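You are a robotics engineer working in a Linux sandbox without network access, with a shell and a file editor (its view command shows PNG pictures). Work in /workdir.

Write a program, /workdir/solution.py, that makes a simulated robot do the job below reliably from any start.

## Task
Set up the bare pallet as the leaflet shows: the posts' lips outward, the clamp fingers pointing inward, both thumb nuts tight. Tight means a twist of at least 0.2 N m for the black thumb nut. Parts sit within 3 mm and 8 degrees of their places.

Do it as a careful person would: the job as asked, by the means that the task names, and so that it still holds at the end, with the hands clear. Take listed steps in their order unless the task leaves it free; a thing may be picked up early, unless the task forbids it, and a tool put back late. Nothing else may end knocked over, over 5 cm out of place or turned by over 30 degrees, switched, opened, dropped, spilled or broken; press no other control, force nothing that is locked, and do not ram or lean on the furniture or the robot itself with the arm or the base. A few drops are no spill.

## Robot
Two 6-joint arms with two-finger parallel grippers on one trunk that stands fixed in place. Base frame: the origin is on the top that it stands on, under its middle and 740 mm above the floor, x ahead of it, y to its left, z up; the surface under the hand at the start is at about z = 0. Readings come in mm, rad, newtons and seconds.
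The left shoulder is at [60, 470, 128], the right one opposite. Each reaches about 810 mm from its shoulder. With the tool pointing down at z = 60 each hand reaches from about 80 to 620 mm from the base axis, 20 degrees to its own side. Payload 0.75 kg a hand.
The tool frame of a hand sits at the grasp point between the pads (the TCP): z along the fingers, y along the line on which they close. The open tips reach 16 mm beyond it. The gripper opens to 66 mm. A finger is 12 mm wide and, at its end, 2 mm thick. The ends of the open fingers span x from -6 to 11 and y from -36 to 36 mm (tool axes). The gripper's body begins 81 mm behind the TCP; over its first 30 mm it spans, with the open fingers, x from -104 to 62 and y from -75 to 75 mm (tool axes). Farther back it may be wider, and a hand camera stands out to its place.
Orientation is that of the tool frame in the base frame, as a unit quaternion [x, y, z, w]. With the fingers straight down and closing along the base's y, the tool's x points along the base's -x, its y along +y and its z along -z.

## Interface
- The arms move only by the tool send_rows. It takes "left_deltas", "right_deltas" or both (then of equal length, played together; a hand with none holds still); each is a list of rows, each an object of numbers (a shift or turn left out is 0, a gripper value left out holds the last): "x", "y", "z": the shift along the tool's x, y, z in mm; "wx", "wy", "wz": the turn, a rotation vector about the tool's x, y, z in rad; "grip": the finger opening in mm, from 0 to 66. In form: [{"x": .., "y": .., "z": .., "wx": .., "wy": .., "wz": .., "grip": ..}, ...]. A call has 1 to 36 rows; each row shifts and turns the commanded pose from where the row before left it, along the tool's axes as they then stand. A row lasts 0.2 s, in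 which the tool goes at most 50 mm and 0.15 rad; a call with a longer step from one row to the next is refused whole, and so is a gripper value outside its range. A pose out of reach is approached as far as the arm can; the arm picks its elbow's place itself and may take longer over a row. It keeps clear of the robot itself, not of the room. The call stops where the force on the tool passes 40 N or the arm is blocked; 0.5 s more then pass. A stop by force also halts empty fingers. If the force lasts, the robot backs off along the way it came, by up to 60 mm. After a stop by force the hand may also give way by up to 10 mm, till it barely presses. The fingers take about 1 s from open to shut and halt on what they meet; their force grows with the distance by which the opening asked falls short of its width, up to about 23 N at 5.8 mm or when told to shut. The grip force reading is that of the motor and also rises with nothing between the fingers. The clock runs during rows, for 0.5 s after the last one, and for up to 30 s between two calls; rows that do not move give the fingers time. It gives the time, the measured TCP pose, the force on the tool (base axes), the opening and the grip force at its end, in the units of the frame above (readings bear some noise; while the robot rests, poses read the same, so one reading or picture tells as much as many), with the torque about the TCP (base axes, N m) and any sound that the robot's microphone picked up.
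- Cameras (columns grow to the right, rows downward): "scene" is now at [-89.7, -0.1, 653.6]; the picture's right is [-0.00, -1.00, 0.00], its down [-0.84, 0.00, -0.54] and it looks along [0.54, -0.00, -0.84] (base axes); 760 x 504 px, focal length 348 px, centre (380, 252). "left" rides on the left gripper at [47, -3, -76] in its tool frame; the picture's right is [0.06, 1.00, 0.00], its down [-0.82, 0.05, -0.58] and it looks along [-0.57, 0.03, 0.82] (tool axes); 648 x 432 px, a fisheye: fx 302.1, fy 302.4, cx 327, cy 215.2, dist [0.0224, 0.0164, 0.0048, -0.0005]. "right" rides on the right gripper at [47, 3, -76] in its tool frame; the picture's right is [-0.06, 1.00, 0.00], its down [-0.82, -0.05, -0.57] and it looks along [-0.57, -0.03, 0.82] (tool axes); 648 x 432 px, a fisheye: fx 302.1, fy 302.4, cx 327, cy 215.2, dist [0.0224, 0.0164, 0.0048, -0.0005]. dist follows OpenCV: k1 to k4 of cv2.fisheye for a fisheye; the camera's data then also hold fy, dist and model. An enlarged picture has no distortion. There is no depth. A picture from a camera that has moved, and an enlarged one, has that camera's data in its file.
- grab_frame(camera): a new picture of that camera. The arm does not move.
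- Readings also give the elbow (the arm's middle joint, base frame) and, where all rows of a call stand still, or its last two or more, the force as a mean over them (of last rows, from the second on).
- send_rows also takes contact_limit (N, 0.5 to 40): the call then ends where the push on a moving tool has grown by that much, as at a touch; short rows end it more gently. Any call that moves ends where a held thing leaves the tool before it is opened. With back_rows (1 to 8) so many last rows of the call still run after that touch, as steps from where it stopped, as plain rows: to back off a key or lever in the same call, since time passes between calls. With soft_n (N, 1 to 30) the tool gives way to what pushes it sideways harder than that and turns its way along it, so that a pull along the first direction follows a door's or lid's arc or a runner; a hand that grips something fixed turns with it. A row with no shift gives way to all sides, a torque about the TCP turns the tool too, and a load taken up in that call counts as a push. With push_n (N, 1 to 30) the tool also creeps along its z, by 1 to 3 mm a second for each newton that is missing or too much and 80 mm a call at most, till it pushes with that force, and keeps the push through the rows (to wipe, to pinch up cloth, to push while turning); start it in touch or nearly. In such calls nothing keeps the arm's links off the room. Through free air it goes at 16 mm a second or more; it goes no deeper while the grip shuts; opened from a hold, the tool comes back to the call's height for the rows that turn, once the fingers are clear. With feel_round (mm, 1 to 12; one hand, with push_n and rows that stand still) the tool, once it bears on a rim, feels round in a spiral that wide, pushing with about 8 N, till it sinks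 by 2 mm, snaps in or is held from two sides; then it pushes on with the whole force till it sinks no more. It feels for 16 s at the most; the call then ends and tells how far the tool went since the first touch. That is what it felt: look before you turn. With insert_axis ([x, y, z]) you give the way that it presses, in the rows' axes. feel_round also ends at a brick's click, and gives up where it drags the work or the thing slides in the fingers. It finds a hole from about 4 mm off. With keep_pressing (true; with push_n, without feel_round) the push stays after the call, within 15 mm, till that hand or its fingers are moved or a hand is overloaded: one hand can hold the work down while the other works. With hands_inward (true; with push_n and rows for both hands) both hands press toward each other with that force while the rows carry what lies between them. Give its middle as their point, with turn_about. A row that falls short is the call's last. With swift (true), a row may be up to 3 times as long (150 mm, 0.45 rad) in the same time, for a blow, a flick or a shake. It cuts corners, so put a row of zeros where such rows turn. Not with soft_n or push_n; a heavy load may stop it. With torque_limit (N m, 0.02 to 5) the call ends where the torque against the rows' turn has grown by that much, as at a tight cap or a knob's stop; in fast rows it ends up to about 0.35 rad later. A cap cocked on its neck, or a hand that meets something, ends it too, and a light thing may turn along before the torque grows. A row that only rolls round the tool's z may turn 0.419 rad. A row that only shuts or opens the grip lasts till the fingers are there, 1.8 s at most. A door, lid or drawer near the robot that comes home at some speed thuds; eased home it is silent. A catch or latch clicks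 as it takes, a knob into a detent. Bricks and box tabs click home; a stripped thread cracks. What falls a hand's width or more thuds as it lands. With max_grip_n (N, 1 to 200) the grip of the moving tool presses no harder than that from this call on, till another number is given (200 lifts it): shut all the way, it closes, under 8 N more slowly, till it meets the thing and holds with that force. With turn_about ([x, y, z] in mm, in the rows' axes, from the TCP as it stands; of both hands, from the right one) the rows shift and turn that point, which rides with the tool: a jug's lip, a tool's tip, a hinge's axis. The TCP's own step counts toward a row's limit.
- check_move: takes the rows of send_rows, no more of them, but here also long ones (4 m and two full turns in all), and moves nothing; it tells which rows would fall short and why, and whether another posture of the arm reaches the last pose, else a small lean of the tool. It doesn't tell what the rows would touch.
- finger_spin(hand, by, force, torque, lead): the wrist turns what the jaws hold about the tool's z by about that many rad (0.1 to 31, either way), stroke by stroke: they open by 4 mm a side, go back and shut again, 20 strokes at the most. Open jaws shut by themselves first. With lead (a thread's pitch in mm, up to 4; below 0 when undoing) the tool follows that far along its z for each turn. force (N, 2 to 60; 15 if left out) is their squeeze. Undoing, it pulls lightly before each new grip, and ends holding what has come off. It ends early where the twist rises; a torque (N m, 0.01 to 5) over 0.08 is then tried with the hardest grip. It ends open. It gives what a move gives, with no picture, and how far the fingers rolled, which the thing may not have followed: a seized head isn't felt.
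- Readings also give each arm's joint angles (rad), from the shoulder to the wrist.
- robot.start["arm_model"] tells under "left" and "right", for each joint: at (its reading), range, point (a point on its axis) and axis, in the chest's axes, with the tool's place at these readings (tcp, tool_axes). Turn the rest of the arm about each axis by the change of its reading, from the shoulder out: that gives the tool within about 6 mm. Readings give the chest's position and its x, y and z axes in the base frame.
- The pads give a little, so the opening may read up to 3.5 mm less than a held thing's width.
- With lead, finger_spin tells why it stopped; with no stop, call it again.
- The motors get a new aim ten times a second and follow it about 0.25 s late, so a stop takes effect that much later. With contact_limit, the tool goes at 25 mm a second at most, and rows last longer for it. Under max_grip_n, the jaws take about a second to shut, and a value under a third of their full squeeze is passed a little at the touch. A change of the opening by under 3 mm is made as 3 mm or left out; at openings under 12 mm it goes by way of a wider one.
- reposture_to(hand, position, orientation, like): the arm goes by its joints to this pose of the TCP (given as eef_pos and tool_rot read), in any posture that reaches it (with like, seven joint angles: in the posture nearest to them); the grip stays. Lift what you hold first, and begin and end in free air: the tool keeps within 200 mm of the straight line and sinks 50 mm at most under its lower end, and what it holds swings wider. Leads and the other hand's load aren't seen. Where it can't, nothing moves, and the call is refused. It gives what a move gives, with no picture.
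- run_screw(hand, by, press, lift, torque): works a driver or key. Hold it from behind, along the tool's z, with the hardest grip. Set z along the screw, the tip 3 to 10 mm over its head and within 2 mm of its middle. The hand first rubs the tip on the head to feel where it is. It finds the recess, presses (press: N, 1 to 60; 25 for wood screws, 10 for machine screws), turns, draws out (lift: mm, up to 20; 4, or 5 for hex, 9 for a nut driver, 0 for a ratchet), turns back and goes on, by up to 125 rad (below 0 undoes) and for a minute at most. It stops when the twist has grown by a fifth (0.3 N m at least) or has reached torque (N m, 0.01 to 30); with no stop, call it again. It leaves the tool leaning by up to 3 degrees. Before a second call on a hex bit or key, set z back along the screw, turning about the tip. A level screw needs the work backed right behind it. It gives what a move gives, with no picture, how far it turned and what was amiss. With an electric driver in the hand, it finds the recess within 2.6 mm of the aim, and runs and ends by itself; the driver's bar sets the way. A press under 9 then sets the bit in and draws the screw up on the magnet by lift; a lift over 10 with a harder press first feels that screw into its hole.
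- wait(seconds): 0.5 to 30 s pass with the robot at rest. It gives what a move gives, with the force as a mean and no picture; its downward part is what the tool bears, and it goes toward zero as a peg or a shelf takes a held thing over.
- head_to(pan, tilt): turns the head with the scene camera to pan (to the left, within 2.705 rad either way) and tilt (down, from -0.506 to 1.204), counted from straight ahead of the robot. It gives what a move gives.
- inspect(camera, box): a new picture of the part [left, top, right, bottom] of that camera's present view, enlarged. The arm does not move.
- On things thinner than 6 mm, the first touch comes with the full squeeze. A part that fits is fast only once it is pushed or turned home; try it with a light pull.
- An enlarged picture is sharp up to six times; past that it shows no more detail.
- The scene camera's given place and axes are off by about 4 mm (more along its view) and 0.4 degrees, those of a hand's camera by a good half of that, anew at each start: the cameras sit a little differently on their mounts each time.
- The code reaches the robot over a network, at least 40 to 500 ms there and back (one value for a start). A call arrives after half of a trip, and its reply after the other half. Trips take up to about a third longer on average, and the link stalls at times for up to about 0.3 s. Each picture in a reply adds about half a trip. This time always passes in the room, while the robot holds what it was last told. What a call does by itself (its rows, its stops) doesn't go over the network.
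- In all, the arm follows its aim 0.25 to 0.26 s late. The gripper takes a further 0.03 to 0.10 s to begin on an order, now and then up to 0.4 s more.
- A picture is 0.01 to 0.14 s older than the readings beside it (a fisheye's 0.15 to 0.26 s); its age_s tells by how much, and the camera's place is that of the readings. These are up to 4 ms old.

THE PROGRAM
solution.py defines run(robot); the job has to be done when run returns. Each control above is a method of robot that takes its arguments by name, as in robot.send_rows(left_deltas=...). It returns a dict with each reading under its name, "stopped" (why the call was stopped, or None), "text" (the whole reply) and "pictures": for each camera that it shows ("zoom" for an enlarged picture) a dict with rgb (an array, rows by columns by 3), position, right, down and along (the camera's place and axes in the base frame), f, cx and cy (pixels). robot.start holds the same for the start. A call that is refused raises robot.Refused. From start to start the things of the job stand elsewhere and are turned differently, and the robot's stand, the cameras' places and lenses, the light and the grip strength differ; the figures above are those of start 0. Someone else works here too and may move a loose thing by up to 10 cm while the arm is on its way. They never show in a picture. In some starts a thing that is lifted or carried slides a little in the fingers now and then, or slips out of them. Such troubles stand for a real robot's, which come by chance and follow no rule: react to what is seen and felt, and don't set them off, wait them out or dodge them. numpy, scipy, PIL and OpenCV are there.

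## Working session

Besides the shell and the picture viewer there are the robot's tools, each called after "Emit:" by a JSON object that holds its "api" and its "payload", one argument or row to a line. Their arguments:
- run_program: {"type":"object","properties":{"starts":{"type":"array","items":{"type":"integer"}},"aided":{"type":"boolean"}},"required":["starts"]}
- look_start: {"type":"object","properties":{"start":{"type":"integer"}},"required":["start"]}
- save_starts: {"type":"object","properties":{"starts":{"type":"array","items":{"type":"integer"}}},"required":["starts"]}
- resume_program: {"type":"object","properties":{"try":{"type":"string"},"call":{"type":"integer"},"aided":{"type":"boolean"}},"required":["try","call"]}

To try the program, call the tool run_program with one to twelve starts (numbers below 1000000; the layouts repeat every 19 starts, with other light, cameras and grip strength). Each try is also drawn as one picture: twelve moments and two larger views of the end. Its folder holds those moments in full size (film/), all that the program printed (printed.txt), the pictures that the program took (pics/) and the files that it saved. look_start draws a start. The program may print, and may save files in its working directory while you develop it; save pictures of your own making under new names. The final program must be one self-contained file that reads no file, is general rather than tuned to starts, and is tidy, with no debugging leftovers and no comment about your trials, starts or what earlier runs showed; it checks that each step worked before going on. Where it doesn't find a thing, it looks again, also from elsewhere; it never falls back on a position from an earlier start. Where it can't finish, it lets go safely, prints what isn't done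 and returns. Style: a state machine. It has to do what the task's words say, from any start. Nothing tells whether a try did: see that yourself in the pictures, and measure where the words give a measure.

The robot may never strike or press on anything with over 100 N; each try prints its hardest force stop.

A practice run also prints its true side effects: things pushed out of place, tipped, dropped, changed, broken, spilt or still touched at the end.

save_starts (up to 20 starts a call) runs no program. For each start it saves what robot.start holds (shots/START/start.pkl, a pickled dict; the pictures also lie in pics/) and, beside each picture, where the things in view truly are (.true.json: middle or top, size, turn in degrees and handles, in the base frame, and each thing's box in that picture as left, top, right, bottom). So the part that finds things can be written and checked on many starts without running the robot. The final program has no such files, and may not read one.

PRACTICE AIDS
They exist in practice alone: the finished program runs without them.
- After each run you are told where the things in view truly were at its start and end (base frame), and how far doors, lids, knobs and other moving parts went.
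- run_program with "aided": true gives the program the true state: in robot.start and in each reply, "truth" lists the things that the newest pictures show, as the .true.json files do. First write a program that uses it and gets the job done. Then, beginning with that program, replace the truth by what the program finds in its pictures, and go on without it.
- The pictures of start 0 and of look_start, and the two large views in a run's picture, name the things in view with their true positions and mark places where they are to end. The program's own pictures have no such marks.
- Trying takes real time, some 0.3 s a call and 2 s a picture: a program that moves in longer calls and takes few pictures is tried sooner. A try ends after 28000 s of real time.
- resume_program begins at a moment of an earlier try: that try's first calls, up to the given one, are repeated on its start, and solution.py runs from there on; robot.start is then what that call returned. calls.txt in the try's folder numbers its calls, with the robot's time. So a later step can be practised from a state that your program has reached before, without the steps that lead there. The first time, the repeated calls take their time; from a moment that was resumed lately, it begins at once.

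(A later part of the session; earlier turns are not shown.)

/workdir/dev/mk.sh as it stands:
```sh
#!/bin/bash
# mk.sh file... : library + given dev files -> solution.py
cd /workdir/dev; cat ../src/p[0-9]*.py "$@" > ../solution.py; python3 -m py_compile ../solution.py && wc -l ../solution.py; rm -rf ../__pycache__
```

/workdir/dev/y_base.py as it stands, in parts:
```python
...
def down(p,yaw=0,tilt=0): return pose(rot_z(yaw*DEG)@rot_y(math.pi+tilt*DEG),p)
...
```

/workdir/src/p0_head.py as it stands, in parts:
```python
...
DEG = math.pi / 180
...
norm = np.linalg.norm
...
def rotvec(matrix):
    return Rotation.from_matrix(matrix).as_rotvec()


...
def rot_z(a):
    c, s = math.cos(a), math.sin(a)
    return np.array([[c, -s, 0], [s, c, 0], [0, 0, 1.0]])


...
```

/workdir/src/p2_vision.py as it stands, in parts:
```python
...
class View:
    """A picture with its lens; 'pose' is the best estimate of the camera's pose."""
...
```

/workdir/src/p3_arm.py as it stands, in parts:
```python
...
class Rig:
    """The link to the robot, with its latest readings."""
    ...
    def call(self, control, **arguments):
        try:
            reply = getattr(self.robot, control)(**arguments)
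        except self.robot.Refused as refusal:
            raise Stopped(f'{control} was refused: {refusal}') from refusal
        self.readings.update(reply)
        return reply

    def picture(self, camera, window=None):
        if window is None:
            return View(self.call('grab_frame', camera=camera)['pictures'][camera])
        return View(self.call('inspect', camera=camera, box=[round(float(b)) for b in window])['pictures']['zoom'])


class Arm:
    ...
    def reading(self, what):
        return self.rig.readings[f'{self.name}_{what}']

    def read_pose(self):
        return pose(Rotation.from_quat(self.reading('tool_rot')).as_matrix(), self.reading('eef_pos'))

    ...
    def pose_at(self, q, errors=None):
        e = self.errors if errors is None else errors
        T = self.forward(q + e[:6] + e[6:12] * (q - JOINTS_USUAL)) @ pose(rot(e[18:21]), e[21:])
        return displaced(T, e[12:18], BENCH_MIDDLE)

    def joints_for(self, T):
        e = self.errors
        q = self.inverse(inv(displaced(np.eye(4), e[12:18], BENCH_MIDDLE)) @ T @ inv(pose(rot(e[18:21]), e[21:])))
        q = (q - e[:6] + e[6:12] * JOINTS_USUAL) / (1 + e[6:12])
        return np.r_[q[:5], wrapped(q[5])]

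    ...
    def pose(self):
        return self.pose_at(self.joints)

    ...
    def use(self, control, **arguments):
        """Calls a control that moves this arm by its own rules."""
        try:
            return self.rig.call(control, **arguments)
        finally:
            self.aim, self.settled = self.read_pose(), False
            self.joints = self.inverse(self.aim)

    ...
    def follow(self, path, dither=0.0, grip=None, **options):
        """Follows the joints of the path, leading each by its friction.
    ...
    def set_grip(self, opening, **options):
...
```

View /workdir/v/a.png

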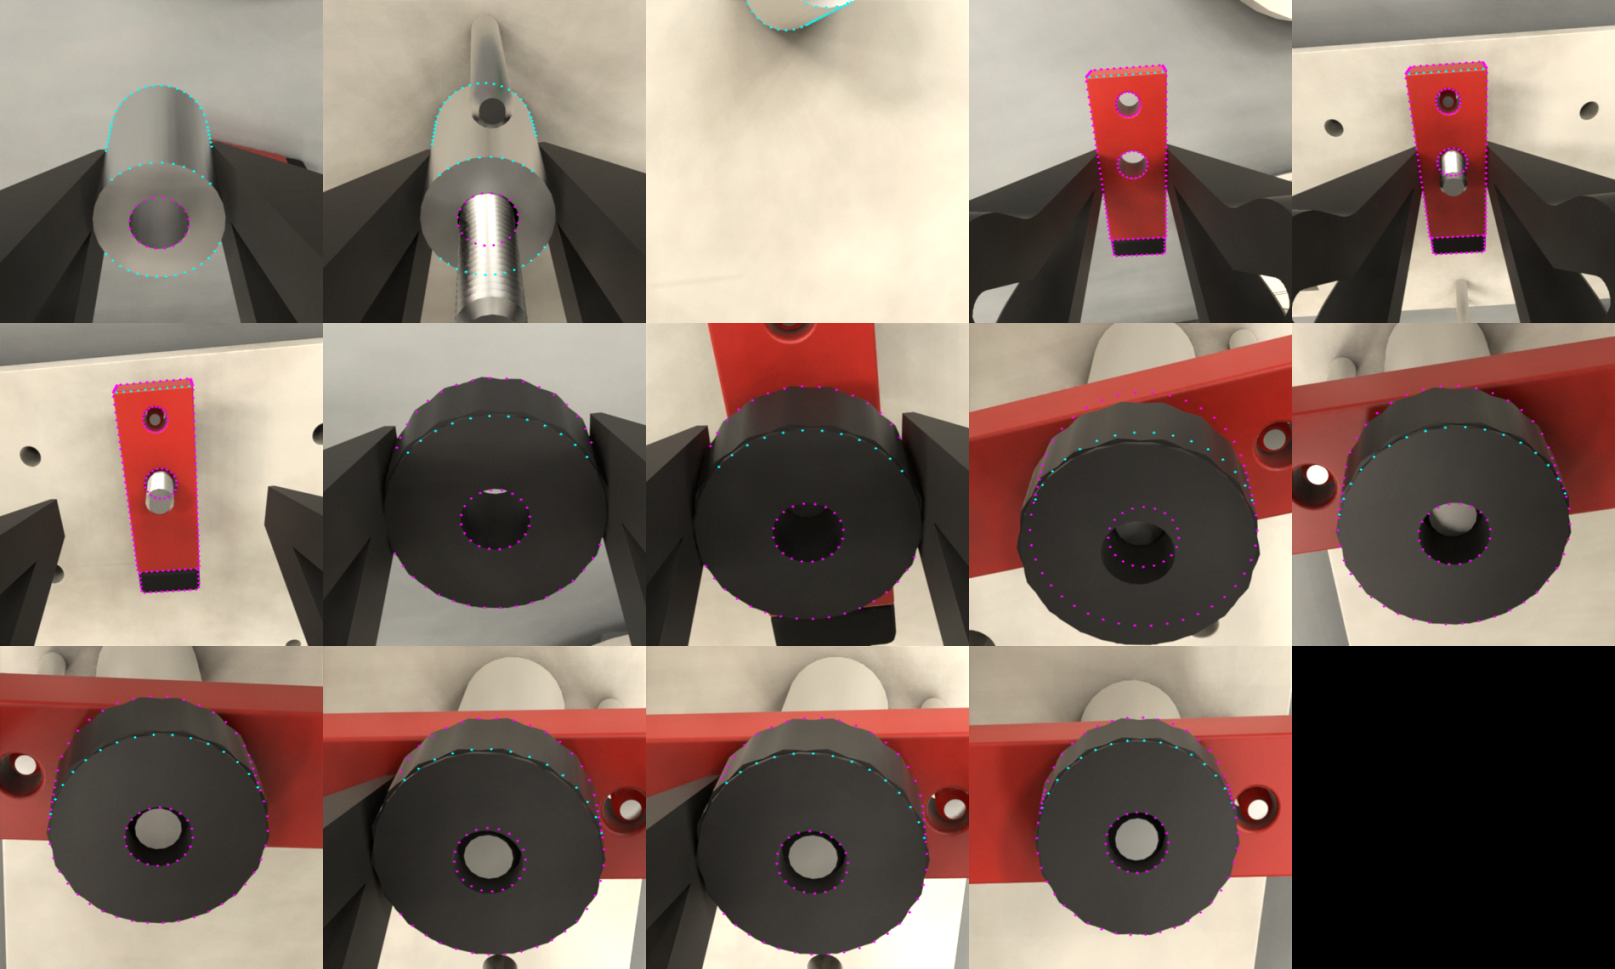

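```bash
cd /workdir; sed -n 20,27p runs/013_start6/printed.txt | cut -c1-330; awk '{printf "%s %s %s; ",$1,$2,$4}' runs/013_start6/calls.txt | cut -c560-1150; cd dev; cat > e9.py <<'EOF'
def run(robot):
    rig=Rig(robot); a=rig.arms[1]
    def show(tag,r=None):
        T=a.read_pose(); print(tag,rig.readings['time_s'],T[:3,3],rotvec(T[:3,:3]@down((0,0,0))[:3,:3].T)/DEG,'F',a.reading('contact_force'),a.opening,r and r['stopped'])
    show('start')
    r=rig.call('send_rows',right_deltas=[{}]*10,push_n=8,feel_round=3); show('feel',r); print([l for l in r['text'].split('\n') if not l.startswith(('left_','right_'))])
    r=rig.call('wait',seconds=1); show('wait',r)
    r=rig.call('send_rows',right_deltas=[{}]*3); show('still',r)
    r=rig.call('send_rows',right_deltas=[{'grip':50}]); show('open',r)
    r=rig.call('wait',seconds=1); show('wait',r)
    r=rig.call('send_rows',right_deltas=[{'z':-15}]*4+[{}]*3); show('up',r)
EOF
./mk.sh y_base.py e9.py
```

```text
 grip 20.8 32.8 None
 held [-1.02  0.86  0.33 -0.32 -0.48  0.02] 0.8 20.8 H [ 6.43 -0.05 18.43]
 align True [ 0.14 -0.12 -0.02] err [ 0.34  1.27  2.21  0.09 -0.18 -0.14] 0.8
 align True [ 0.17  0.07 -0.17] err [ 0.47 -1.31 -3.49 -0.25  0.17 -0.14] 0.82
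 align True [-0.21  0.04  0.04] err [-0.16  1.32  3.39  0.24 -0.18 -0.02] 0.79
 align True [ 0.15 -0.28 -0.21] err [ 0.3  -0.75 -0.9  -0.   -0.03  0.09] 0.82
time_s: 179.2 | right_contact_force: [-1.2, -1.5, 12.9] | right_mean force: [1.28, 1.15, 7.48] | right_wrist_torque: [-0.26, 0.14, 0.0] | right_opening: 20.8 | right_finger_force: 33.2 | the right tool went since the first touch: [-0.4, 0.1, -0.1]
 after [-0.08  0.67 -0.43  1.47 -0.75 -0.05]
.7 inspect; 32 99.4 send_rows; 33 104.5 send_rows; 34 104.8 inspect; 35 106.8 send_rows; 36 110.0 send_rows; 37 114.9 send_rows; 38 115.2 inspect; 39 120.4 send_rows; 40 120.7 inspect; 41 122.6 send_rows; 42 125.3 send_rows; 43 127.8 send_rows; 44 128.1 inspect; 45 131.9 send_rows; 46 136.5 send_rows; 47 136.9 grab_frame; 48 141.7 send_rows; 49 142.1 inspect; 50 142.7 grab_frame; 51 147.2 send_rows; 52 147.6 inspect; 53 148.2 grab_frame; 54 152.7 send_rows; 55 153.2 inspect; 56 153.7 grab_frame; 57 158.3 send_rows; 58 158.7 inspect; 59 159.3 grab_frame; 60 179.2 send_rows; 61 179.5 in
852 ../solution.py
```

Emit:
{"api": "resume_program", "payload": {
  "try": "013_start6",
  "call": 29
}}

```text
start 6: the program crashed; ended at 76 s after 0 calls; force stops 0; side effects: pallet spacer1 is still touched; picture: runs/014_start6/film.png
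truly, at the start (base frame, mm): tall corner post middle [510.0, 267.0, 37.0], turned -122.0 degrees; tall corner post middle [495.0, 121.0, 37.0], turned -61.0 degrees; short corner post middle [508.0, 342.0, 13.0], turned 115.0 degrees; short corner post middle [194.0, 32.0, 28.0], turned 62.0 degrees; rest pad middle [121.0, 85.0, 21.0], turned -111.0 degrees; locating pin middle [289.0, 302.0, 38.0], turned -90.0 degrees; rest pad middle [95.0, 205.0, 21.0], turned -69.0 degrees; locating pin middle [290.0, 240.0, 38.0], turned -90.0 degrees; spacer sleeve middle [229.0, -369.0, 18.0], turned 72.0 degrees; clamp finger middle [135.0, -25.0, 6.0], turned 163.0 degrees; spacer sleeve middle [66.0, -58.0, 18.0], turned 56.0 degrees; clamp finger middle [439.0, -271.0, 6.0], turned 78.0 degrees; black thumb nut middle [122.0, -201.0, 8.0], turned -167.0 degrees; black thumb nut middle [217.0, -433.0, 8.0], turned -47.0 degrees; bare pallet middle [340.0, -40.0, 47.0], turned -90.0 degrees; post block middle [395.0, 282.0, 11.0], turned -86.0 degrees
truly, at the end (base frame, mm): tall corner post middle [510.0, 267.0, 37.0], turned -122.0 degrees; tall corner post middle [495.0, 121.0, 37.0], turned -61.0 degrees; short corner post middle [508.0, 342.0, 13.0], turned 115.0 degrees; short corner post middle [194.0, 32.0, 28.0], turned 62.0 degrees; rest pad middle [121.0, 85.0, 21.0], turned -111.0 degrees; locating pin middle [289.0, 302.0, 38.0], turned -90.0 degrees; rest pad middle [95.0, 205.0, 21.0], turned -69.0 degrees; locating pin middle [290.0, 240.0, 38.0], turned -90.0 degrees; spacer sleeve middle [229.0, -369.0, 18.0], turned 72.0 degrees; clamp finger middle [135.0, -25.0, 6.0], turned 163.0 degrees; spacer sleeve middle [279.0, -5.0, 118.0], turned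 55.0 degrees; clamp finger middle [439.0, -271.0, 6.0], turned 78.0 degrees; black thumb nut middle [122.0, -201.0, 8.0], turned -167.0 degrees; black thumb nut middle [217.0, -433.0, 8.0], turned -47.0 degrees; bare pallet middle [340.0, -40.0, 47.0], turned -90.0 degrees; post block middle [395.0, 282.0, 11.0], turned -86.0 degrees
Traceback (most recent call last):
  File "solution.py", line 843, in run
    rig=Rig(robot); a=rig.arms[1]
  File "solution.py", line 554, in __init__
    self.arms = [Arm(self, 'left'), Arm(self, 'right')]
                 ~~~^^^^^^^^^^^^^^
  File "solution.py", line 582, in __init__
    self.lens = View(rig.readings['pictures'][name])
                     ~~~~~~~~~~~~~~~~~~~~~~~~^^^^^^
KeyError: 'left'
```

```bash
cd /workdir; sed -n 26,33p runs/013_start6/calls.txt
```

```text
26 69.6 s grab_frame
27 74.4 s send_rows
28 74.7 s inspect
29 75.2 s grab_frame
30 97.4 s send_rows
31 97.7 s inspect
32 99.4 s send_rows
33 104.5 s send_rows
```

```bash
cd /workdir/src; python3 - <<'EOF'
p='p3_arm.py'; s=open(p).read()
s=s.replace("self.lens = View(rig.readings['pictures'][name])","self.lens = rig.picture(name)")
open(p,'w').write(s)
EOF
cd ../dev; ./mk.sh y_base.py e9.py
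```

```text
852 ../solution.py
```

Emit:
{"api": "resume_program", "payload": {
  "try": "013_start6",
  "call": 29
}}

```text
start 6: the program ran to its end; ended at 108 s after 8 calls; force stops 0; side effects: none; picture: runs/015_start6/film.png
truly, at the start (base frame, mm): tall corner post middle [510.0, 267.0, 37.0], turned -122.0 degrees; tall corner post middle [495.0, 121.0, 37.0], turned -61.0 degrees; short corner post middle [508.0, 342.0, 13.0], turned 115.0 degrees; short corner post middle [194.0, 32.0, 28.0], turned 62.0 degrees; rest pad middle [121.0, 85.0, 21.0], turned -111.0 degrees; locating pin middle [289.0, 302.0, 38.0], turned -90.0 degrees; rest pad middle [95.0, 205.0, 21.0], turned -69.0 degrees; locating pin middle [290.0, 240.0, 38.0], turned -90.0 degrees; spacer sleeve middle [229.0, -369.0, 18.0], turned 72.0 degrees; clamp finger middle [135.0, -25.0, 6.0], turned 163.0 degrees; spacer sleeve middle [66.0, -58.0, 18.0], turned 56.0 degrees; clamp finger middle [439.0, -271.0, 6.0], turned 78.0 degrees; black thumb nut middle [122.0, -201.0, 8.0], turned -167.0 degrees; black thumb nut middle [217.0, -433.0, 8.0], turned -47.0 degrees; bare pallet middle [340.0, -40.0, 47.0], turned -90.0 degrees; post block middle [395.0, 282.0, 11.0], turned -86.0 degrees
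truly, at the end (base frame, mm): tall corner post middle [510.0, 267.0, 37.0], turned -122.0 degrees; tall corner post middle [495.0, 121.0, 37.0], turned -61.0 degrees; short corner post middle [508.0, 342.0, 13.0], turned 115.0 degrees; short corner post middle [194.0, 32.0, 28.0], turned 62.0 degrees; rest pad middle [121.0, 85.0, 21.0], turned -111.0 degrees; locating pin middle [289.0, 302.0, 38.0], turned -90.0 degrees; rest pad middle [95.0, 205.0, 21.0], turned -69.0 degrees; locating pin middle [290.0, 240.0, 38.0], turned -90.0 degrees; spacer sleeve middle [229.0, -369.0, 18.0], turned 72.0 degrees; clamp finger middle [135.0, -25.0, 6.0], turned 163.0 degrees; spacer sleeve middle [280.0, -5.0, 50.0], turned 41.0 degrees; clamp finger middle [439.0, -271.0, 6.0], turned 78.0 degrees; black thumb nut middle [122.0, -201.0, 8.0], turned -167.0 degrees; black thumb nut middle [217.0, -433.0, 8.0], turned -47.0 degrees; bare pallet middle [340.0, -40.0, 47.0], turned -90.0 degrees; post block middle [395.0, 282.0, 11.0], turned -86.0 degrees
start 75.2 [285.1 -11.5 133.4] [ 0.11  2.64 -1.37] F [0.7, 1.9, -0.1] 18.8 None
feel 98.3 [286.5 -11.5  63.8] [2.52 2.18 0.  ] F [4.4, 13.6, 7.3] 18.8 None
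['time_s: 98.3', "right joints allow a turn about the tool's z of: [1.92, -4.014]", 'the right tool went since the first touch: [0.8, -0.9, -1.4]', 'chest position: [0.1, -0.0, 128.0]', 'chest axes: [[1.0, 0.0, 0.0001], [0.0, 1.0, 0.0], [-0.0001, 0.0, 1.0]]', 'head pan, tilt: [-0.134, 1.028]']
wait 100.2 [286.5 -11.5  63.8] [ 2.52  2.18 -0.23] F [2.9, 13.6, 7.3] 18.8 None
still 101.6 [286.5 -11.5  63.8] [ 2.52  2.18 -0.23] F [2.6, 14.9, 7.4] 18.8 None
open 103.0 [297.2 -24.1  58.7] [ 1.26  2.52 -1.83] F [0.0, -0.1, -0.3] 49.8 None
wait 104.9 [297.1 -24.3  58.3] [ 1.15  2.52 -1.83] F [0.0, -0.2, 0.7] 49.8 None
up 107.3 [296.7 -26.5 102.3] [-0.57  3.44 -0.34] F [-0.3, -0.3, -2.4] 49.8 None
```

```bash
cd /workdir/dev; cat > e10.py <<'EOF'
def run(robot):
    rig=Rig(robot); a=rig.arms[1]
    def show(tag,r=None):
        T=a.read_pose(); snd=[l for l in r['text'].split('\n') if 'sound' in l or 'hear' in l] if r else ''
        print(tag,rig.readings['time_s'],T[:3,3],'q6',a.reading('joint angles')[6],'F',a.reading('contact_force'),'M',a.reading('wrist_torque')[2],a.opening,r and r['stopped'] and r['stopped'][:90],snd or '')
    def rows(R,**k): return rig.call('send_rows',right_deltas=R,**k)
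    show('start')
    r=rig.call('reposture_to',hand='right',position=a.reading('eef_pos'),orientation=a.reading('tool_rot'),like=a.reading('joint angles')); show('repost',r)
    r=rows([{'grip':38}]); show('open',r)
    r=rows([{'z':-6}]+[{}]*2); show('up',r)
    def roll(to,step=.4):
        d=to-a.reading('joint angles')[6]; n=int(abs(d)/step)+1; return [{'wz':d/n}]*n
    for i in range(10):
        r=rows(roll(-2.7)+[{'grip':0}]); show('back',r)
        r=rows(roll(2.7,.3),torque_limit=.15); show('turn',r)
        if r['stopped']: break
        r=rows([{'grip':38},{'z':1.0}])
    v=rig.picture('right')
    for lim in(.1,.1,.1,.1):
        r=rows([{'wz':.03}]*15,torque_limit=lim); show('more',r)
    r=rows([{'wz':.03}]*15); show('free',r)
    r=rows([{'wz':.03}]*15); show('free',r)
    r=rows([{'grip':50}]); show('open',r)
    r=rows([{'z':-15}]*3); v=rig.picture('right')
EOF
./mk.sh y_base.py e10.py
```

```text
865 ../solution.py
```

Emit:
{"api": "resume_program", "payload": {
  "try": "013_start6",
  "call": 82
}}

```text
start 6: the program ran to its end; ended at 318 s after 29 calls; force stops 0; side effects: none; picture: runs/016_start6/film.png
truly, at the start (base frame, mm): tall corner post middle [510.0, 267.0, 37.0], turned -122.0 degrees; tall corner post middle [495.0, 121.0, 37.0], turned -61.0 degrees; short corner post middle [508.0, 342.0, 13.0], turned 115.0 degrees; short corner post middle [194.0, 32.0, 28.0], turned 62.0 degrees; rest pad middle [121.0, 85.0, 21.0], turned -111.0 degrees; locating pin middle [289.0, 302.0, 38.0], turned -90.0 degrees; rest pad middle [95.0, 205.0, 21.0], turned -69.0 degrees; locating pin middle [290.0, 240.0, 38.0], turned -90.0 degrees; spacer sleeve middle [229.0, -369.0, 18.0], turned 72.0 degrees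; clamp finger middle [135.0, -25.0, 6.0], turned 163.0 degrees; spacer sleeve middle [66.0, -58.0, 18.0], turned 56.0 degrees; clamp finger middle [439.0, -271.0, 6.0], turned 78.0 degrees; black thumb nut middle [122.0, -201.0, 8.0], turned -167.0 degrees; black thumb nut middle [217.0, -433.0, 8.0], turned -47.0 degrees; bare pallet middle [340.0, -40.0, 47.0], turned -90.0 degrees; post block middle [395.0, 282.0, 11.0], turned -86.0 degrees
truly, at the end (base frame, mm): tall corner post middle [510.0, 267.0, 37.0], turned -122.0 degrees; tall corner post middle [495.0, 121.0, 37.0], turned -61.0 degrees; short corner post middle [508.0, 342.0, 13.0], turned 115.0 degrees; short corner post middle [194.0, 32.0, 28.0], turned 62.0 degrees; rest pad middle [121.0, 85.0, 21.0], turned -111.0 degrees; locating pin middle [289.0, 302.0, 38.0], turned -90.0 degrees; rest pad middle [95.0, 205.0, 21.0], turned -69.0 degrees; locating pin middle [290.0, 240.0, 38.0], turned -90.0 degrees; spacer sleeve middle [229.0, -369.0, 18.0], turned 72.0 degrees; clamp finger middle [135.0, -25.0, 6.0], turned 163.0 degrees; spacer sleeve middle [277.0, -14.0, 50.0], turned 51.0 degrees; clamp finger middle [285.0, -15.0, 74.0], turned 89.0 degrees; black thumb nut middle [277.0, -14.0, 91.0], turned 140.0 degrees; black thumb nut middle [217.0, -433.0, 8.0], turned -47.0 degrees; bare pallet middle [339.0, -44.0, 47.0], turned -86.0 degrees; post block middle [395.0, 282.0, 11.0], turned -86.0 degrees
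start 244.2 [280.1 -11.3 106.8] q6 1.189 F [2.9, -8.5, 13.2] M -0.05 25.6 None 
repost 246.3 [280.2 -11.1 106.7] q6 1.19 F [-0.5, -0.5, 8.3] M -0.03 25.6 None 
open 247.7 [280.2 -11.5 103.3] q6 1.19 F [-0.3, -0.6, 1.9] M 0.01 37.6 None 
up 249.1 [279.  -13.8 103.3] q6 1.19 F [-2.1, -3.4, -0.4] M -0.02 37.6 None 
back 252.8 [278.2 -13.1 104.8] q6 -2.695 F [-1.5, -3.4, -0.8] M 0.04 26.4 None 
turn 257.6 [280.6 -13.1 103.5] q6 2.686 F [2.0, 1.3, 3.3] M 0.07 26.0 None 
back 263.5 [278.6 -12.7 101.9] q6 -2.691 F [-0.7, 0.3, 1.1] M -0.03 26.4 None 
turn 268.7 [280.6 -13.1 101.7] q6 2.683 F [-0.5, -2.4, -0.2] M 0.0 26.4 None 
back 274.9 [278.3 -12.9  99. ] q6 -2.698 F [0.1, 0.3, 0.5] M 0.01 26.4 None 
turn 280.1 [280.3 -14.2  98.6] q6 2.686 F [1.2, 1.0, 3.3] M 0.03 26.4 None 
back 286.0 [280.5 -11.3  98.9] q6 -2.695 F [2.4, 4.8, 0.1] M -0.05 25.6 None 
turn 290.9 [280.1 -11.2  98.8] q6 2.681 F [2.1, 2.5, 0.1] M 0.07 25.6 None 
back 295.0 [281.3 -14.3  96.6] q6 0.059 F [-1.8, -1.8, 1.2] M -1.15 45.6 stopped in row 10 (right hand): the arm was blocked (hand on something outside); the comma 
turn 296.3 [280.2 -12.7  96.6] q6 0.756 F [0.4, 0.2, 0.5] M -0.01 38.0 stopped in row 3 (right hand): the held thing left the tool; the commanded pose is now the 
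more 300.6 [283.3 -14.3  96.4] q6 1.199 F [1.1, -0.7, 2.1] M 0.04 38.2 None 
more 304.8 [286.2 -17.9  95.5] q6 1.642 F [-0.5, -4.8, -0.8] M 0.02 38.4 None 
more 306.8 [288.2 -20.1  95.4] q6 1.761 F [-0.6, -2.8, -0.3] M 0.01 38.6 stopped in row 6 (right hand): the torque grew by the amount asked; the commanded pose is  
more 309.2 [288.8 -22.1  95.2] q6 1.873 F [-0.5, -2.2, -0.6] M 0.24 39.6 stopped in row 9 (right hand): the torque grew by the amount asked; the commanded pose is  
free 312.2 [287.3 -22.   95.2] q6 1.911 F [-0.8, -1.6, -0.8] M 0.49 40.8 stopped in row 11 (right hand): the arm was blocked; the commanded pose is now the measure 
free 314.9 [286.  -22.2  95. ] q6 1.915 F [-0.3, -3.0, -0.3] M 0.48 40.6 stopped in row 9 (right hand): the arm was blocked; the commanded pose is now the measured 
open 316.1 [286.5 -21.7  94.8] q6 1.953 F [2.1, 2.3, 0.3] M 0.0 50.6 None
```

```bash
cd /workdir/dev; python3 - <<'EOF'
s=open('e10.py').read()
a=s.index("    r=rows([{'grip':38}]); show('open',r)")
s=s[:a]+'''    a.use('wait',seconds=.5); c=a.joints_for(pose(a.pose[:3,:3],(279.7,-12.3,105))); a.set_grip(44)
    def at(q6): return np.r_[c[:5],q6]
    def roll(to,step=.4):
        d=to-a.joints[5]; n=int(abs(d)/step)+1; a.aim=a.aim@pose(rot_z(d)); return [{'wz':d/n}]*n
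    def raw(R,**k):
        aim=a.aim; r=a.use('send_rows',right_deltas=R,**k)
        if not r['stopped']: a.aim=aim
        return r
    for i in range(10):
        if norm(a.pose[:3,3]-a.pose_at(c)[:3,3])>2: r=a.follow([at(a.joints[5])],dither=2); show('fix',r)
        r=raw(roll(-2.7)+[{'grip':0}]); show('back',r)
        r=raw(roll(2.7,.3),torque_limit=.15); show('turn',r)
        if r['stopped']: break
        a.set_grip(44)
    v=rig.picture('right')
    for lim in(.1,.1,.1,.1):
        r=rows([{'wz':.02}]*15,torque_limit=lim); show('more',r)
    r=rows([{'wz':.03}]*15); show('free',r)
    r=rows([{'wz':.03}]*15); show('free',r)
    r=rows([{'grip':50}]); show('open',r)
    r=rows([{'z':-15}]*3); v=rig.picture('right')
'''
open('e10.py','w').write(s)
EOF
./mk.sh y_base.py e10.py
```

```text
870 ../solution.py
```

Emit:
{"api": "resume_program", "payload": {
  "try": "013_start6",
  "call": 82
}}

```text
start 6: the program ran to its end; ended at 374 s after 45 calls; force stops 0; side effects: none; picture: runs/017_start6/film.png
truly, at the start (base frame, mm): tall corner post middle [510.0, 267.0, 37.0], turned -122.0 degrees; tall corner post middle [495.0, 121.0, 37.0], turned -61.0 degrees; short corner post middle [508.0, 342.0, 13.0], turned 115.0 degrees; short corner post middle [194.0, 32.0, 28.0], turned 62.0 degrees; rest pad middle [121.0, 85.0, 21.0], turned -111.0 degrees; locating pin middle [289.0, 302.0, 38.0], turned -90.0 degrees; rest pad middle [95.0, 205.0, 21.0], turned -69.0 degrees; locating pin middle [290.0, 240.0, 38.0], turned -90.0 degrees; spacer sleeve middle [229.0, -369.0, 18.0], turned 72.0 degrees; clamp finger middle [135.0, -25.0, 6.0], turned 163.0 degrees; spacer sleeve middle [66.0, -58.0, 18.0], turned 56.0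 degrees; clamp finger middle [439.0, -271.0, 6.0], turned 78.0 degrees; black thumb nut middle [122.0, -201.0, 8.0], turned -167.0 degrees; black thumb nut middle [217.0, -433.0, 8.0], turned -47.0 degrees; bare pallet middle [340.0, -40.0, 47.0], turned -90.0 degrees; post block middle [395.0, 282.0, 11.0], turned -86.0 degrees
truly, at the end (base frame, mm): tall corner post middle [510.0, 267.0, 37.0], turned -122.0 degrees; tall corner post middle [495.0, 121.0, 37.0], turned -61.0 degrees; short corner post middle [508.0, 342.0, 13.0], turned 115.0 degrees; short corner post middle [194.0, 32.0, 28.0], turned 62.0 degrees; rest pad middle [121.0, 85.0, 21.0], turned -111.0 degrees; locating pin middle [289.0, 302.0, 38.0], turned -90.0 degrees; rest pad middle [95.0, 205.0, 21.0], turned -69.0 degrees; locating pin middle [290.0, 240.0, 38.0], turned -90.0 degrees; spacer sleeve middle [229.0, -369.0, 18.0], turned 72.0 degrees; clamp finger middle [135.0, -25.0, 6.0], turned 163.0 degrees; spacer sleeve middle [279.0, -7.0, 50.0], turned 47.0 degrees; clamp finger middle [286.0, -7.0, 74.0], turned 90.0 degrees; black thumb nut middle [279.0, -6.0, 87.0], turned -145.0 degrees; black thumb nut middle [217.0, -433.0, 8.0], turned -47.0 degrees; bare pallet middle [339.0, -41.0, 47.0], turned -90.0 degrees; post block middle [395.0, 282.0, 11.0], turned -86.0 degrees
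.3 -12.   99.7] q6 2.69 F [1.3, 6.4, -3.7] M 0.0 24.0 None 
fix 267.9 [279.7 -10.8 106.8] q6 2.69 F [0.5, 0.5, 0.4] M -0.03 44.0 None 
back 272.5 [278.8 -12.7 104.2] q6 -2.702 F [0.1, 0.1, -0.4] M 0.0 26.4 None 
turn 277.1 [280.  -12.9 104. ] q6 2.688 F [0.3, -1.2, 0.3] M 0.03 26.4 None 
back 282.8 [279.4 -12.  103.7] q6 -2.695 F [0.0, 1.0, -0.7] M -0.01 26.4 None 
turn 287.3 [279.9 -12.1 103.4] q6 2.686 F [1.2, 2.5, -1.3] M 0.01 26.4 None 
back 293.2 [278.3 -13.  103.1] q6 -2.695 F [-0.7, -1.7, -0.4] M 0.01 25.8 None 
turn 297.6 [280.  -13.8 103. ] q6 2.686 F [1.0, 0.5, -1.0] M 0.03 25.8 None 
fix 303.4 [279.1 -14.2 102.1] q6 2.7 F [2.1, 1.9, -0.4] M -0.06 43.8 None 
back 308.1 [277.8 -13.9 101.3] q6 -2.704 F [-0.8, -1.4, 0.2] M 0.03 26.0 None 
turn 312.8 [279.5 -14.4 101.4] q6 2.688 F [0.2, -0.3, -0.4] M 0.05 25.8 None 
fix 318.7 [280.4 -13.4 102.9] q6 2.69 F [0.9, 1.9, -0.3] M 0.02 43.8 None 
back 323.4 [279.2 -12.5 103.6] q6 -2.695 F [0.8, 0.6, -2.2] M 0.0 26.4 None 
turn 327.8 [279.5 -12.6 103.6] q6 2.691 F [3.0, 4.3, -0.4] M 0.06 26.2 None 
back 333.8 [279.5 -12.4 104.3] q6 -2.7 F [1.7, 3.3, 0.3] M -0.02 26.4 None 
turn 338.2 [279.4 -12.4 104. ] q6 2.681 F [1.7, 3.7, 0.5] M 0.04 26.4 None 
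back 344.3 [279.2 -12.7 104.7] q6 -2.69 F [-0.4, -0.6, -0.3] M 0.01 26.4 None 
turn 348.8 [279.4 -12.7 104. ] q6 2.691 F [0.5, 1.8, -0.1] M 0.03 26.4 None 
back 354.4 [279.3 -12.5 104.6] q6 -2.7 F [-0.7, 0.9, -0.3] M 0.0 25.6 None 
turn 356.1 [279.6 -12.5 104.4] q6 -1.958 F [1.1, 1.5, 5.0] M -0.34 25.6 stopped in row 5 (right hand): the torque grew by the amount asked; the commanded pose is  
more 358.3 [279.6 -12.5 104.4] q6 -1.962 F [1.1, 0.9, 5.2] M 0.0 25.6 stopped in row 5 (right hand): the torque grew by the amount asked; the commanded pose is  
more 359.7 [279.5 -12.5 104.4] q6 -1.95 F [-0.6, 2.0, 6.4] M -0.08 25.6 stopped in row 3 (right hand): the torque grew by the amount asked; the commanded pose is  
more 361.2 [279.6 -12.5 104.4] q6 -1.946 F [1.3, 2.5, 5.4] M -0.03 25.6 stopped in row 4 (right hand): the torque grew by the amount asked; the commanded pose is  
more 362.6 [279.5 -12.5 104.3] q6 -1.939 F [1.1, 1.4, 5.5] M -0.03 25.6 stopped in row 3 (right hand): the torque grew by the amount asked; the commanded pose is  
free 366.4 [282.4 -13.9 104.5] q6 -1.525 F [-0.1, -1.0, 2.7] M 0.21 25.8 None 
free 370.5 [285.  -20.  104.6] q6 -1.07 F [-1.1, -9.6, 4.2] M 0.23 22.4 None 
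open 371.9 [279.1 -13.5 104.7] q6 -1.047 F [0.6, 0.1, -0.5] M 0.03 50.2 None
```

```bash
cd /workdir; grep -n -B1 -A2 '354.4' runs/017_start6/calls.txt; cd dev; cat > e11.py <<'EOF'
def run(robot):
    rig=Rig(robot); a=rig.arms[1]
    def show(tag,r=None):
        T=a.read_pose(); t=rig.call('grab_frame',camera='right')['truth']; n=[x for x in t if 'nut' in x['name'] and x['centre'][2]>50]; c=[x['yaw'] for x in t if 'pallet' in x['name'] or ('finger' in x['name'] and x['centre'][2]>50)]
        snd=[l for l in r['text'].split('\n') if 'sound' in l or 'hear' in l] if r else ''
        print(tag,T[:3,3],'q6 %.1f'%(a.reading('joint angles')[6]/DEG),'nut',n[0]['yaw'],c,'F',a.reading('contact_force'),'M',a.reading('wrist_torque')[2],a.opening,r and r['stopped'] and r['stopped'][:70],snd or '')
    def rows(R,**k): return rig.call('send_rows',right_deltas=R,**k)
    show('start')
    r=rows([{'wz':.05}]*8+[{}]); show('t',r)
    for i in range(22):
        r=rows([{'wz':.02}]*2+[{}]); show('t',r)
EOF
./mk.sh y_base.py e11.py
```

```text
115-115 350.0 s send_rows
116:116 354.4 s send_rows
117-117 356.1 s send_rows
118-118 356.4 s grab_frame
852 ../solution.py
```

Emit:
{"api": "resume_program", "payload": {
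  "try": "017_start6",
  "call": 116,
  "aided": true
}}

```text
start 6: the program ran to its end; ended at 402 s after 49 calls; force stops 0; side effects: pallet nut0 is still touched; picture: runs/018_start6/film.png
truly, at the start (base frame, mm): tall corner post middle [510.0, 267.0, 37.0], turned -122.0 degrees; tall corner post middle [495.0, 121.0, 37.0], turned -61.0 degrees; short corner post middle [508.0, 342.0, 13.0], turned 115.0 degrees; short corner post middle [194.0, 32.0, 28.0], turned 62.0 degrees; rest pad middle [121.0, 85.0, 21.0], turned -111.0 degrees; locating pin middle [289.0, 302.0, 38.0], turned -90.0 degrees; rest pad middle [95.0, 205.0, 21.0], turned -69.0 degrees; locating pin middle [290.0, 240.0, 38.0], turned -90.0 degrees; spacer sleeve middle [229.0, -369.0, 18.0], turned 72.0 degrees; clamp finger middle [135.0, -25.0, 6.0], turned 163.0 degrees; spacer sleeve middle [66.0, -58.0, 18.0], turned 56.0 degrees; clamp finger middle [439.0, -271.0, 6.0], turned 78.0 degrees; black thumb nut middle [122.0, -201.0, 8.0], turned -167.0 degrees; black thumb nut middle [217.0, -433.0, 8.0], turned -47.0 degrees; bare pallet middle [340.0, -40.0, 47.0], turned -90.0 degrees; post block middle [395.0, 282.0, 11.0], turned -86.0 degrees
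truly, at the end (base frame, mm): tall corner post middle [510.0, 267.0, 37.0], turned -122.0 degrees; tall corner post middle [495.0, 121.0, 37.0], turned -61.0 degrees; short corner post middle [508.0, 342.0, 13.0], turned 115.0 degrees; short corner post middle [194.0, 32.0, 28.0], turned 62.0 degrees; rest pad middle [121.0, 85.0, 21.0], turned -111.0 degrees; locating pin middle [289.0, 302.0, 38.0], turned -90.0 degrees; rest pad middle [95.0, 205.0, 21.0], turned -69.0 degrees; locating pin middle [290.0, 240.0, 38.0], turned -90.0 degrees; spacer sleeve middle [229.0, -369.0, 18.0], turned 72.0 degrees; clamp finger middle [135.0, -25.0, 6.0], turned 163.0 degrees; spacer sleeve middle [279.0, -7.0, 50.0], turned 47.0 degrees; clamp finger middle [286.0, -7.0, 74.0], turned 89.0 degrees; black thumb nut middle [279.0, -6.0, 87.0], turned -148.0 degrees; black thumb nut middle [217.0, -433.0, 8.0], turned -47.0 degrees; bare pallet middle [339.0, -41.0, 47.0], turned -90.0 degrees; post block middle [395.0, 282.0, 11.0], turned -86.0 degrees
start [279.1 -12.5 104.7] q6 -154.7 nut -94.0 [90.0, -90.0] F [0.3, 1.3, -0.4] M 0.0 25.6 None 
t [279.  -12.5 104.7] q6 -132.6 nut -116.0 [90.0, -90.0] F [0.4, -2.0, -1.0] M 0.1 25.6 None 
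t [279.  -12.5 104.7] q6 -130.3 nut -118.0 [90.0, -90.0] F [-0.7, -1.5, 0.9] M 0.08 25.6 None 
t [279.  -12.5 104.7] q6 -128.2 nut -120.0 [90.0, -90.0] F [1.3, 3.4, 0.3] M 0.09 25.6 None 
t [279.  -12.5 104.7] q6 -125.9 nut -123.0 [90.0, -90.0] F [0.2, -1.3, -0.6] M 0.09 25.6 None 
t [279.  -12.5 104.7] q6 -123.9 nut -125.0 [90.0, -90.0] F [1.5, 3.7, 0.4] M 0.17 25.6 None 
t [279.  -12.5 104.8] q6 -121.8 nut -127.0 [90.0, -90.0] F [0.6, -1.2, -0.7] M 0.15 25.6 None 
t [279.  -12.5 104.8] q6 -119.8 nut -129.0 [90.0, -90.0] F [-0.7, -2.0, -0.3] M 0.2 25.6 None 
t [279.  -12.5 104.8] q6 -117.6 nut -131.0 [90.0, -90.0] F [2.2, 2.8, -0.6] M 0.22 25.6 None 
t [279.1 -12.5 104.8] q6 -115.5 nut -133.0 [90.0, -90.0] F [0.0, -1.2, -0.4] M 0.28 25.6 None 
t [279.1 -12.4 104.8] q6 -113.3 nut -135.0 [90.0, -90.0] F [0.5, -1.8, 0.3] M 0.31 25.6 None 
t [279.1 -12.4 104.9] q6 -111.3 nut -136.0 [90.0, -90.0] F [0.5, -0.8, -0.3] M 0.32 25.6 None 
t [279.1 -12.4 104.9] q6 -109.3 nut -138.0 [90.0, -90.0] F [1.7, 2.1, 0.0] M 0.35 25.6 None 
t [279.1 -12.4 104.9] q6 -107.2 nut -140.0 [90.0, -90.0] F [1.3, 1.7, -1.3] M 0.41 25.6 None 
t [279.2 -12.4 104.9] q6 -105.1 nut -142.0 [89.0, -90.0] F [2.3, 2.8, -0.8] M 0.43 25.6 None 
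t [279.2 -12.5 104.9] q6 -103.0 nut -143.0 [89.0, -90.0] F [2.7, 1.5, -0.1] M 0.5 25.8 None 
t [279.3 -12.5 104.9] q6 -100.7 nut -145.0 [89.0, -90.0] F [2.4, 3.0, 0.6] M 0.51 25.8 None 
t [279.4 -12.5 105. ] q6 -99.0 nut -146.0 [89.0, -90.0] F [2.9, 2.4, 0.3] M 0.57 25.8 None 
t [279.9 -12.6 104.7] q6 -96.2 nut -147.0 [89.0, -90.0] F [1.4, 0.7, -0.6] M 0.51 25.8 None 
t [280.4 -12.9 104.7] q6 -93.6 nut -147.0 [89.0, -90.0] F [1.3, 0.9, 0.0] M 0.46 26.0 None 
t [281.  -13.  105.1] q6 -91.3 nut -148.0 [89.0, -90.0] F [0.9, -1.8, -0.8] M 0.43 26.2 None 
t [281.4 -13.3 105.2] q6 -88.7 nut -148.0 [89.0, -90.0] F [0.1, -1.3, -0.9] M 0.38 26.4 None 
t [281.9 -13.9 105.3] q6 -84.7 nut -148.0 [89.0, -90.0] F [0.7, -1.5, 0.3] M 0.15 26.0 None 
t [282.2 -14.3 105.3] q6 -82.6 nut -148.0 [89.0, -90.0] F [0.3, -1.9, 1.2] M 0.16 25.6 None
```

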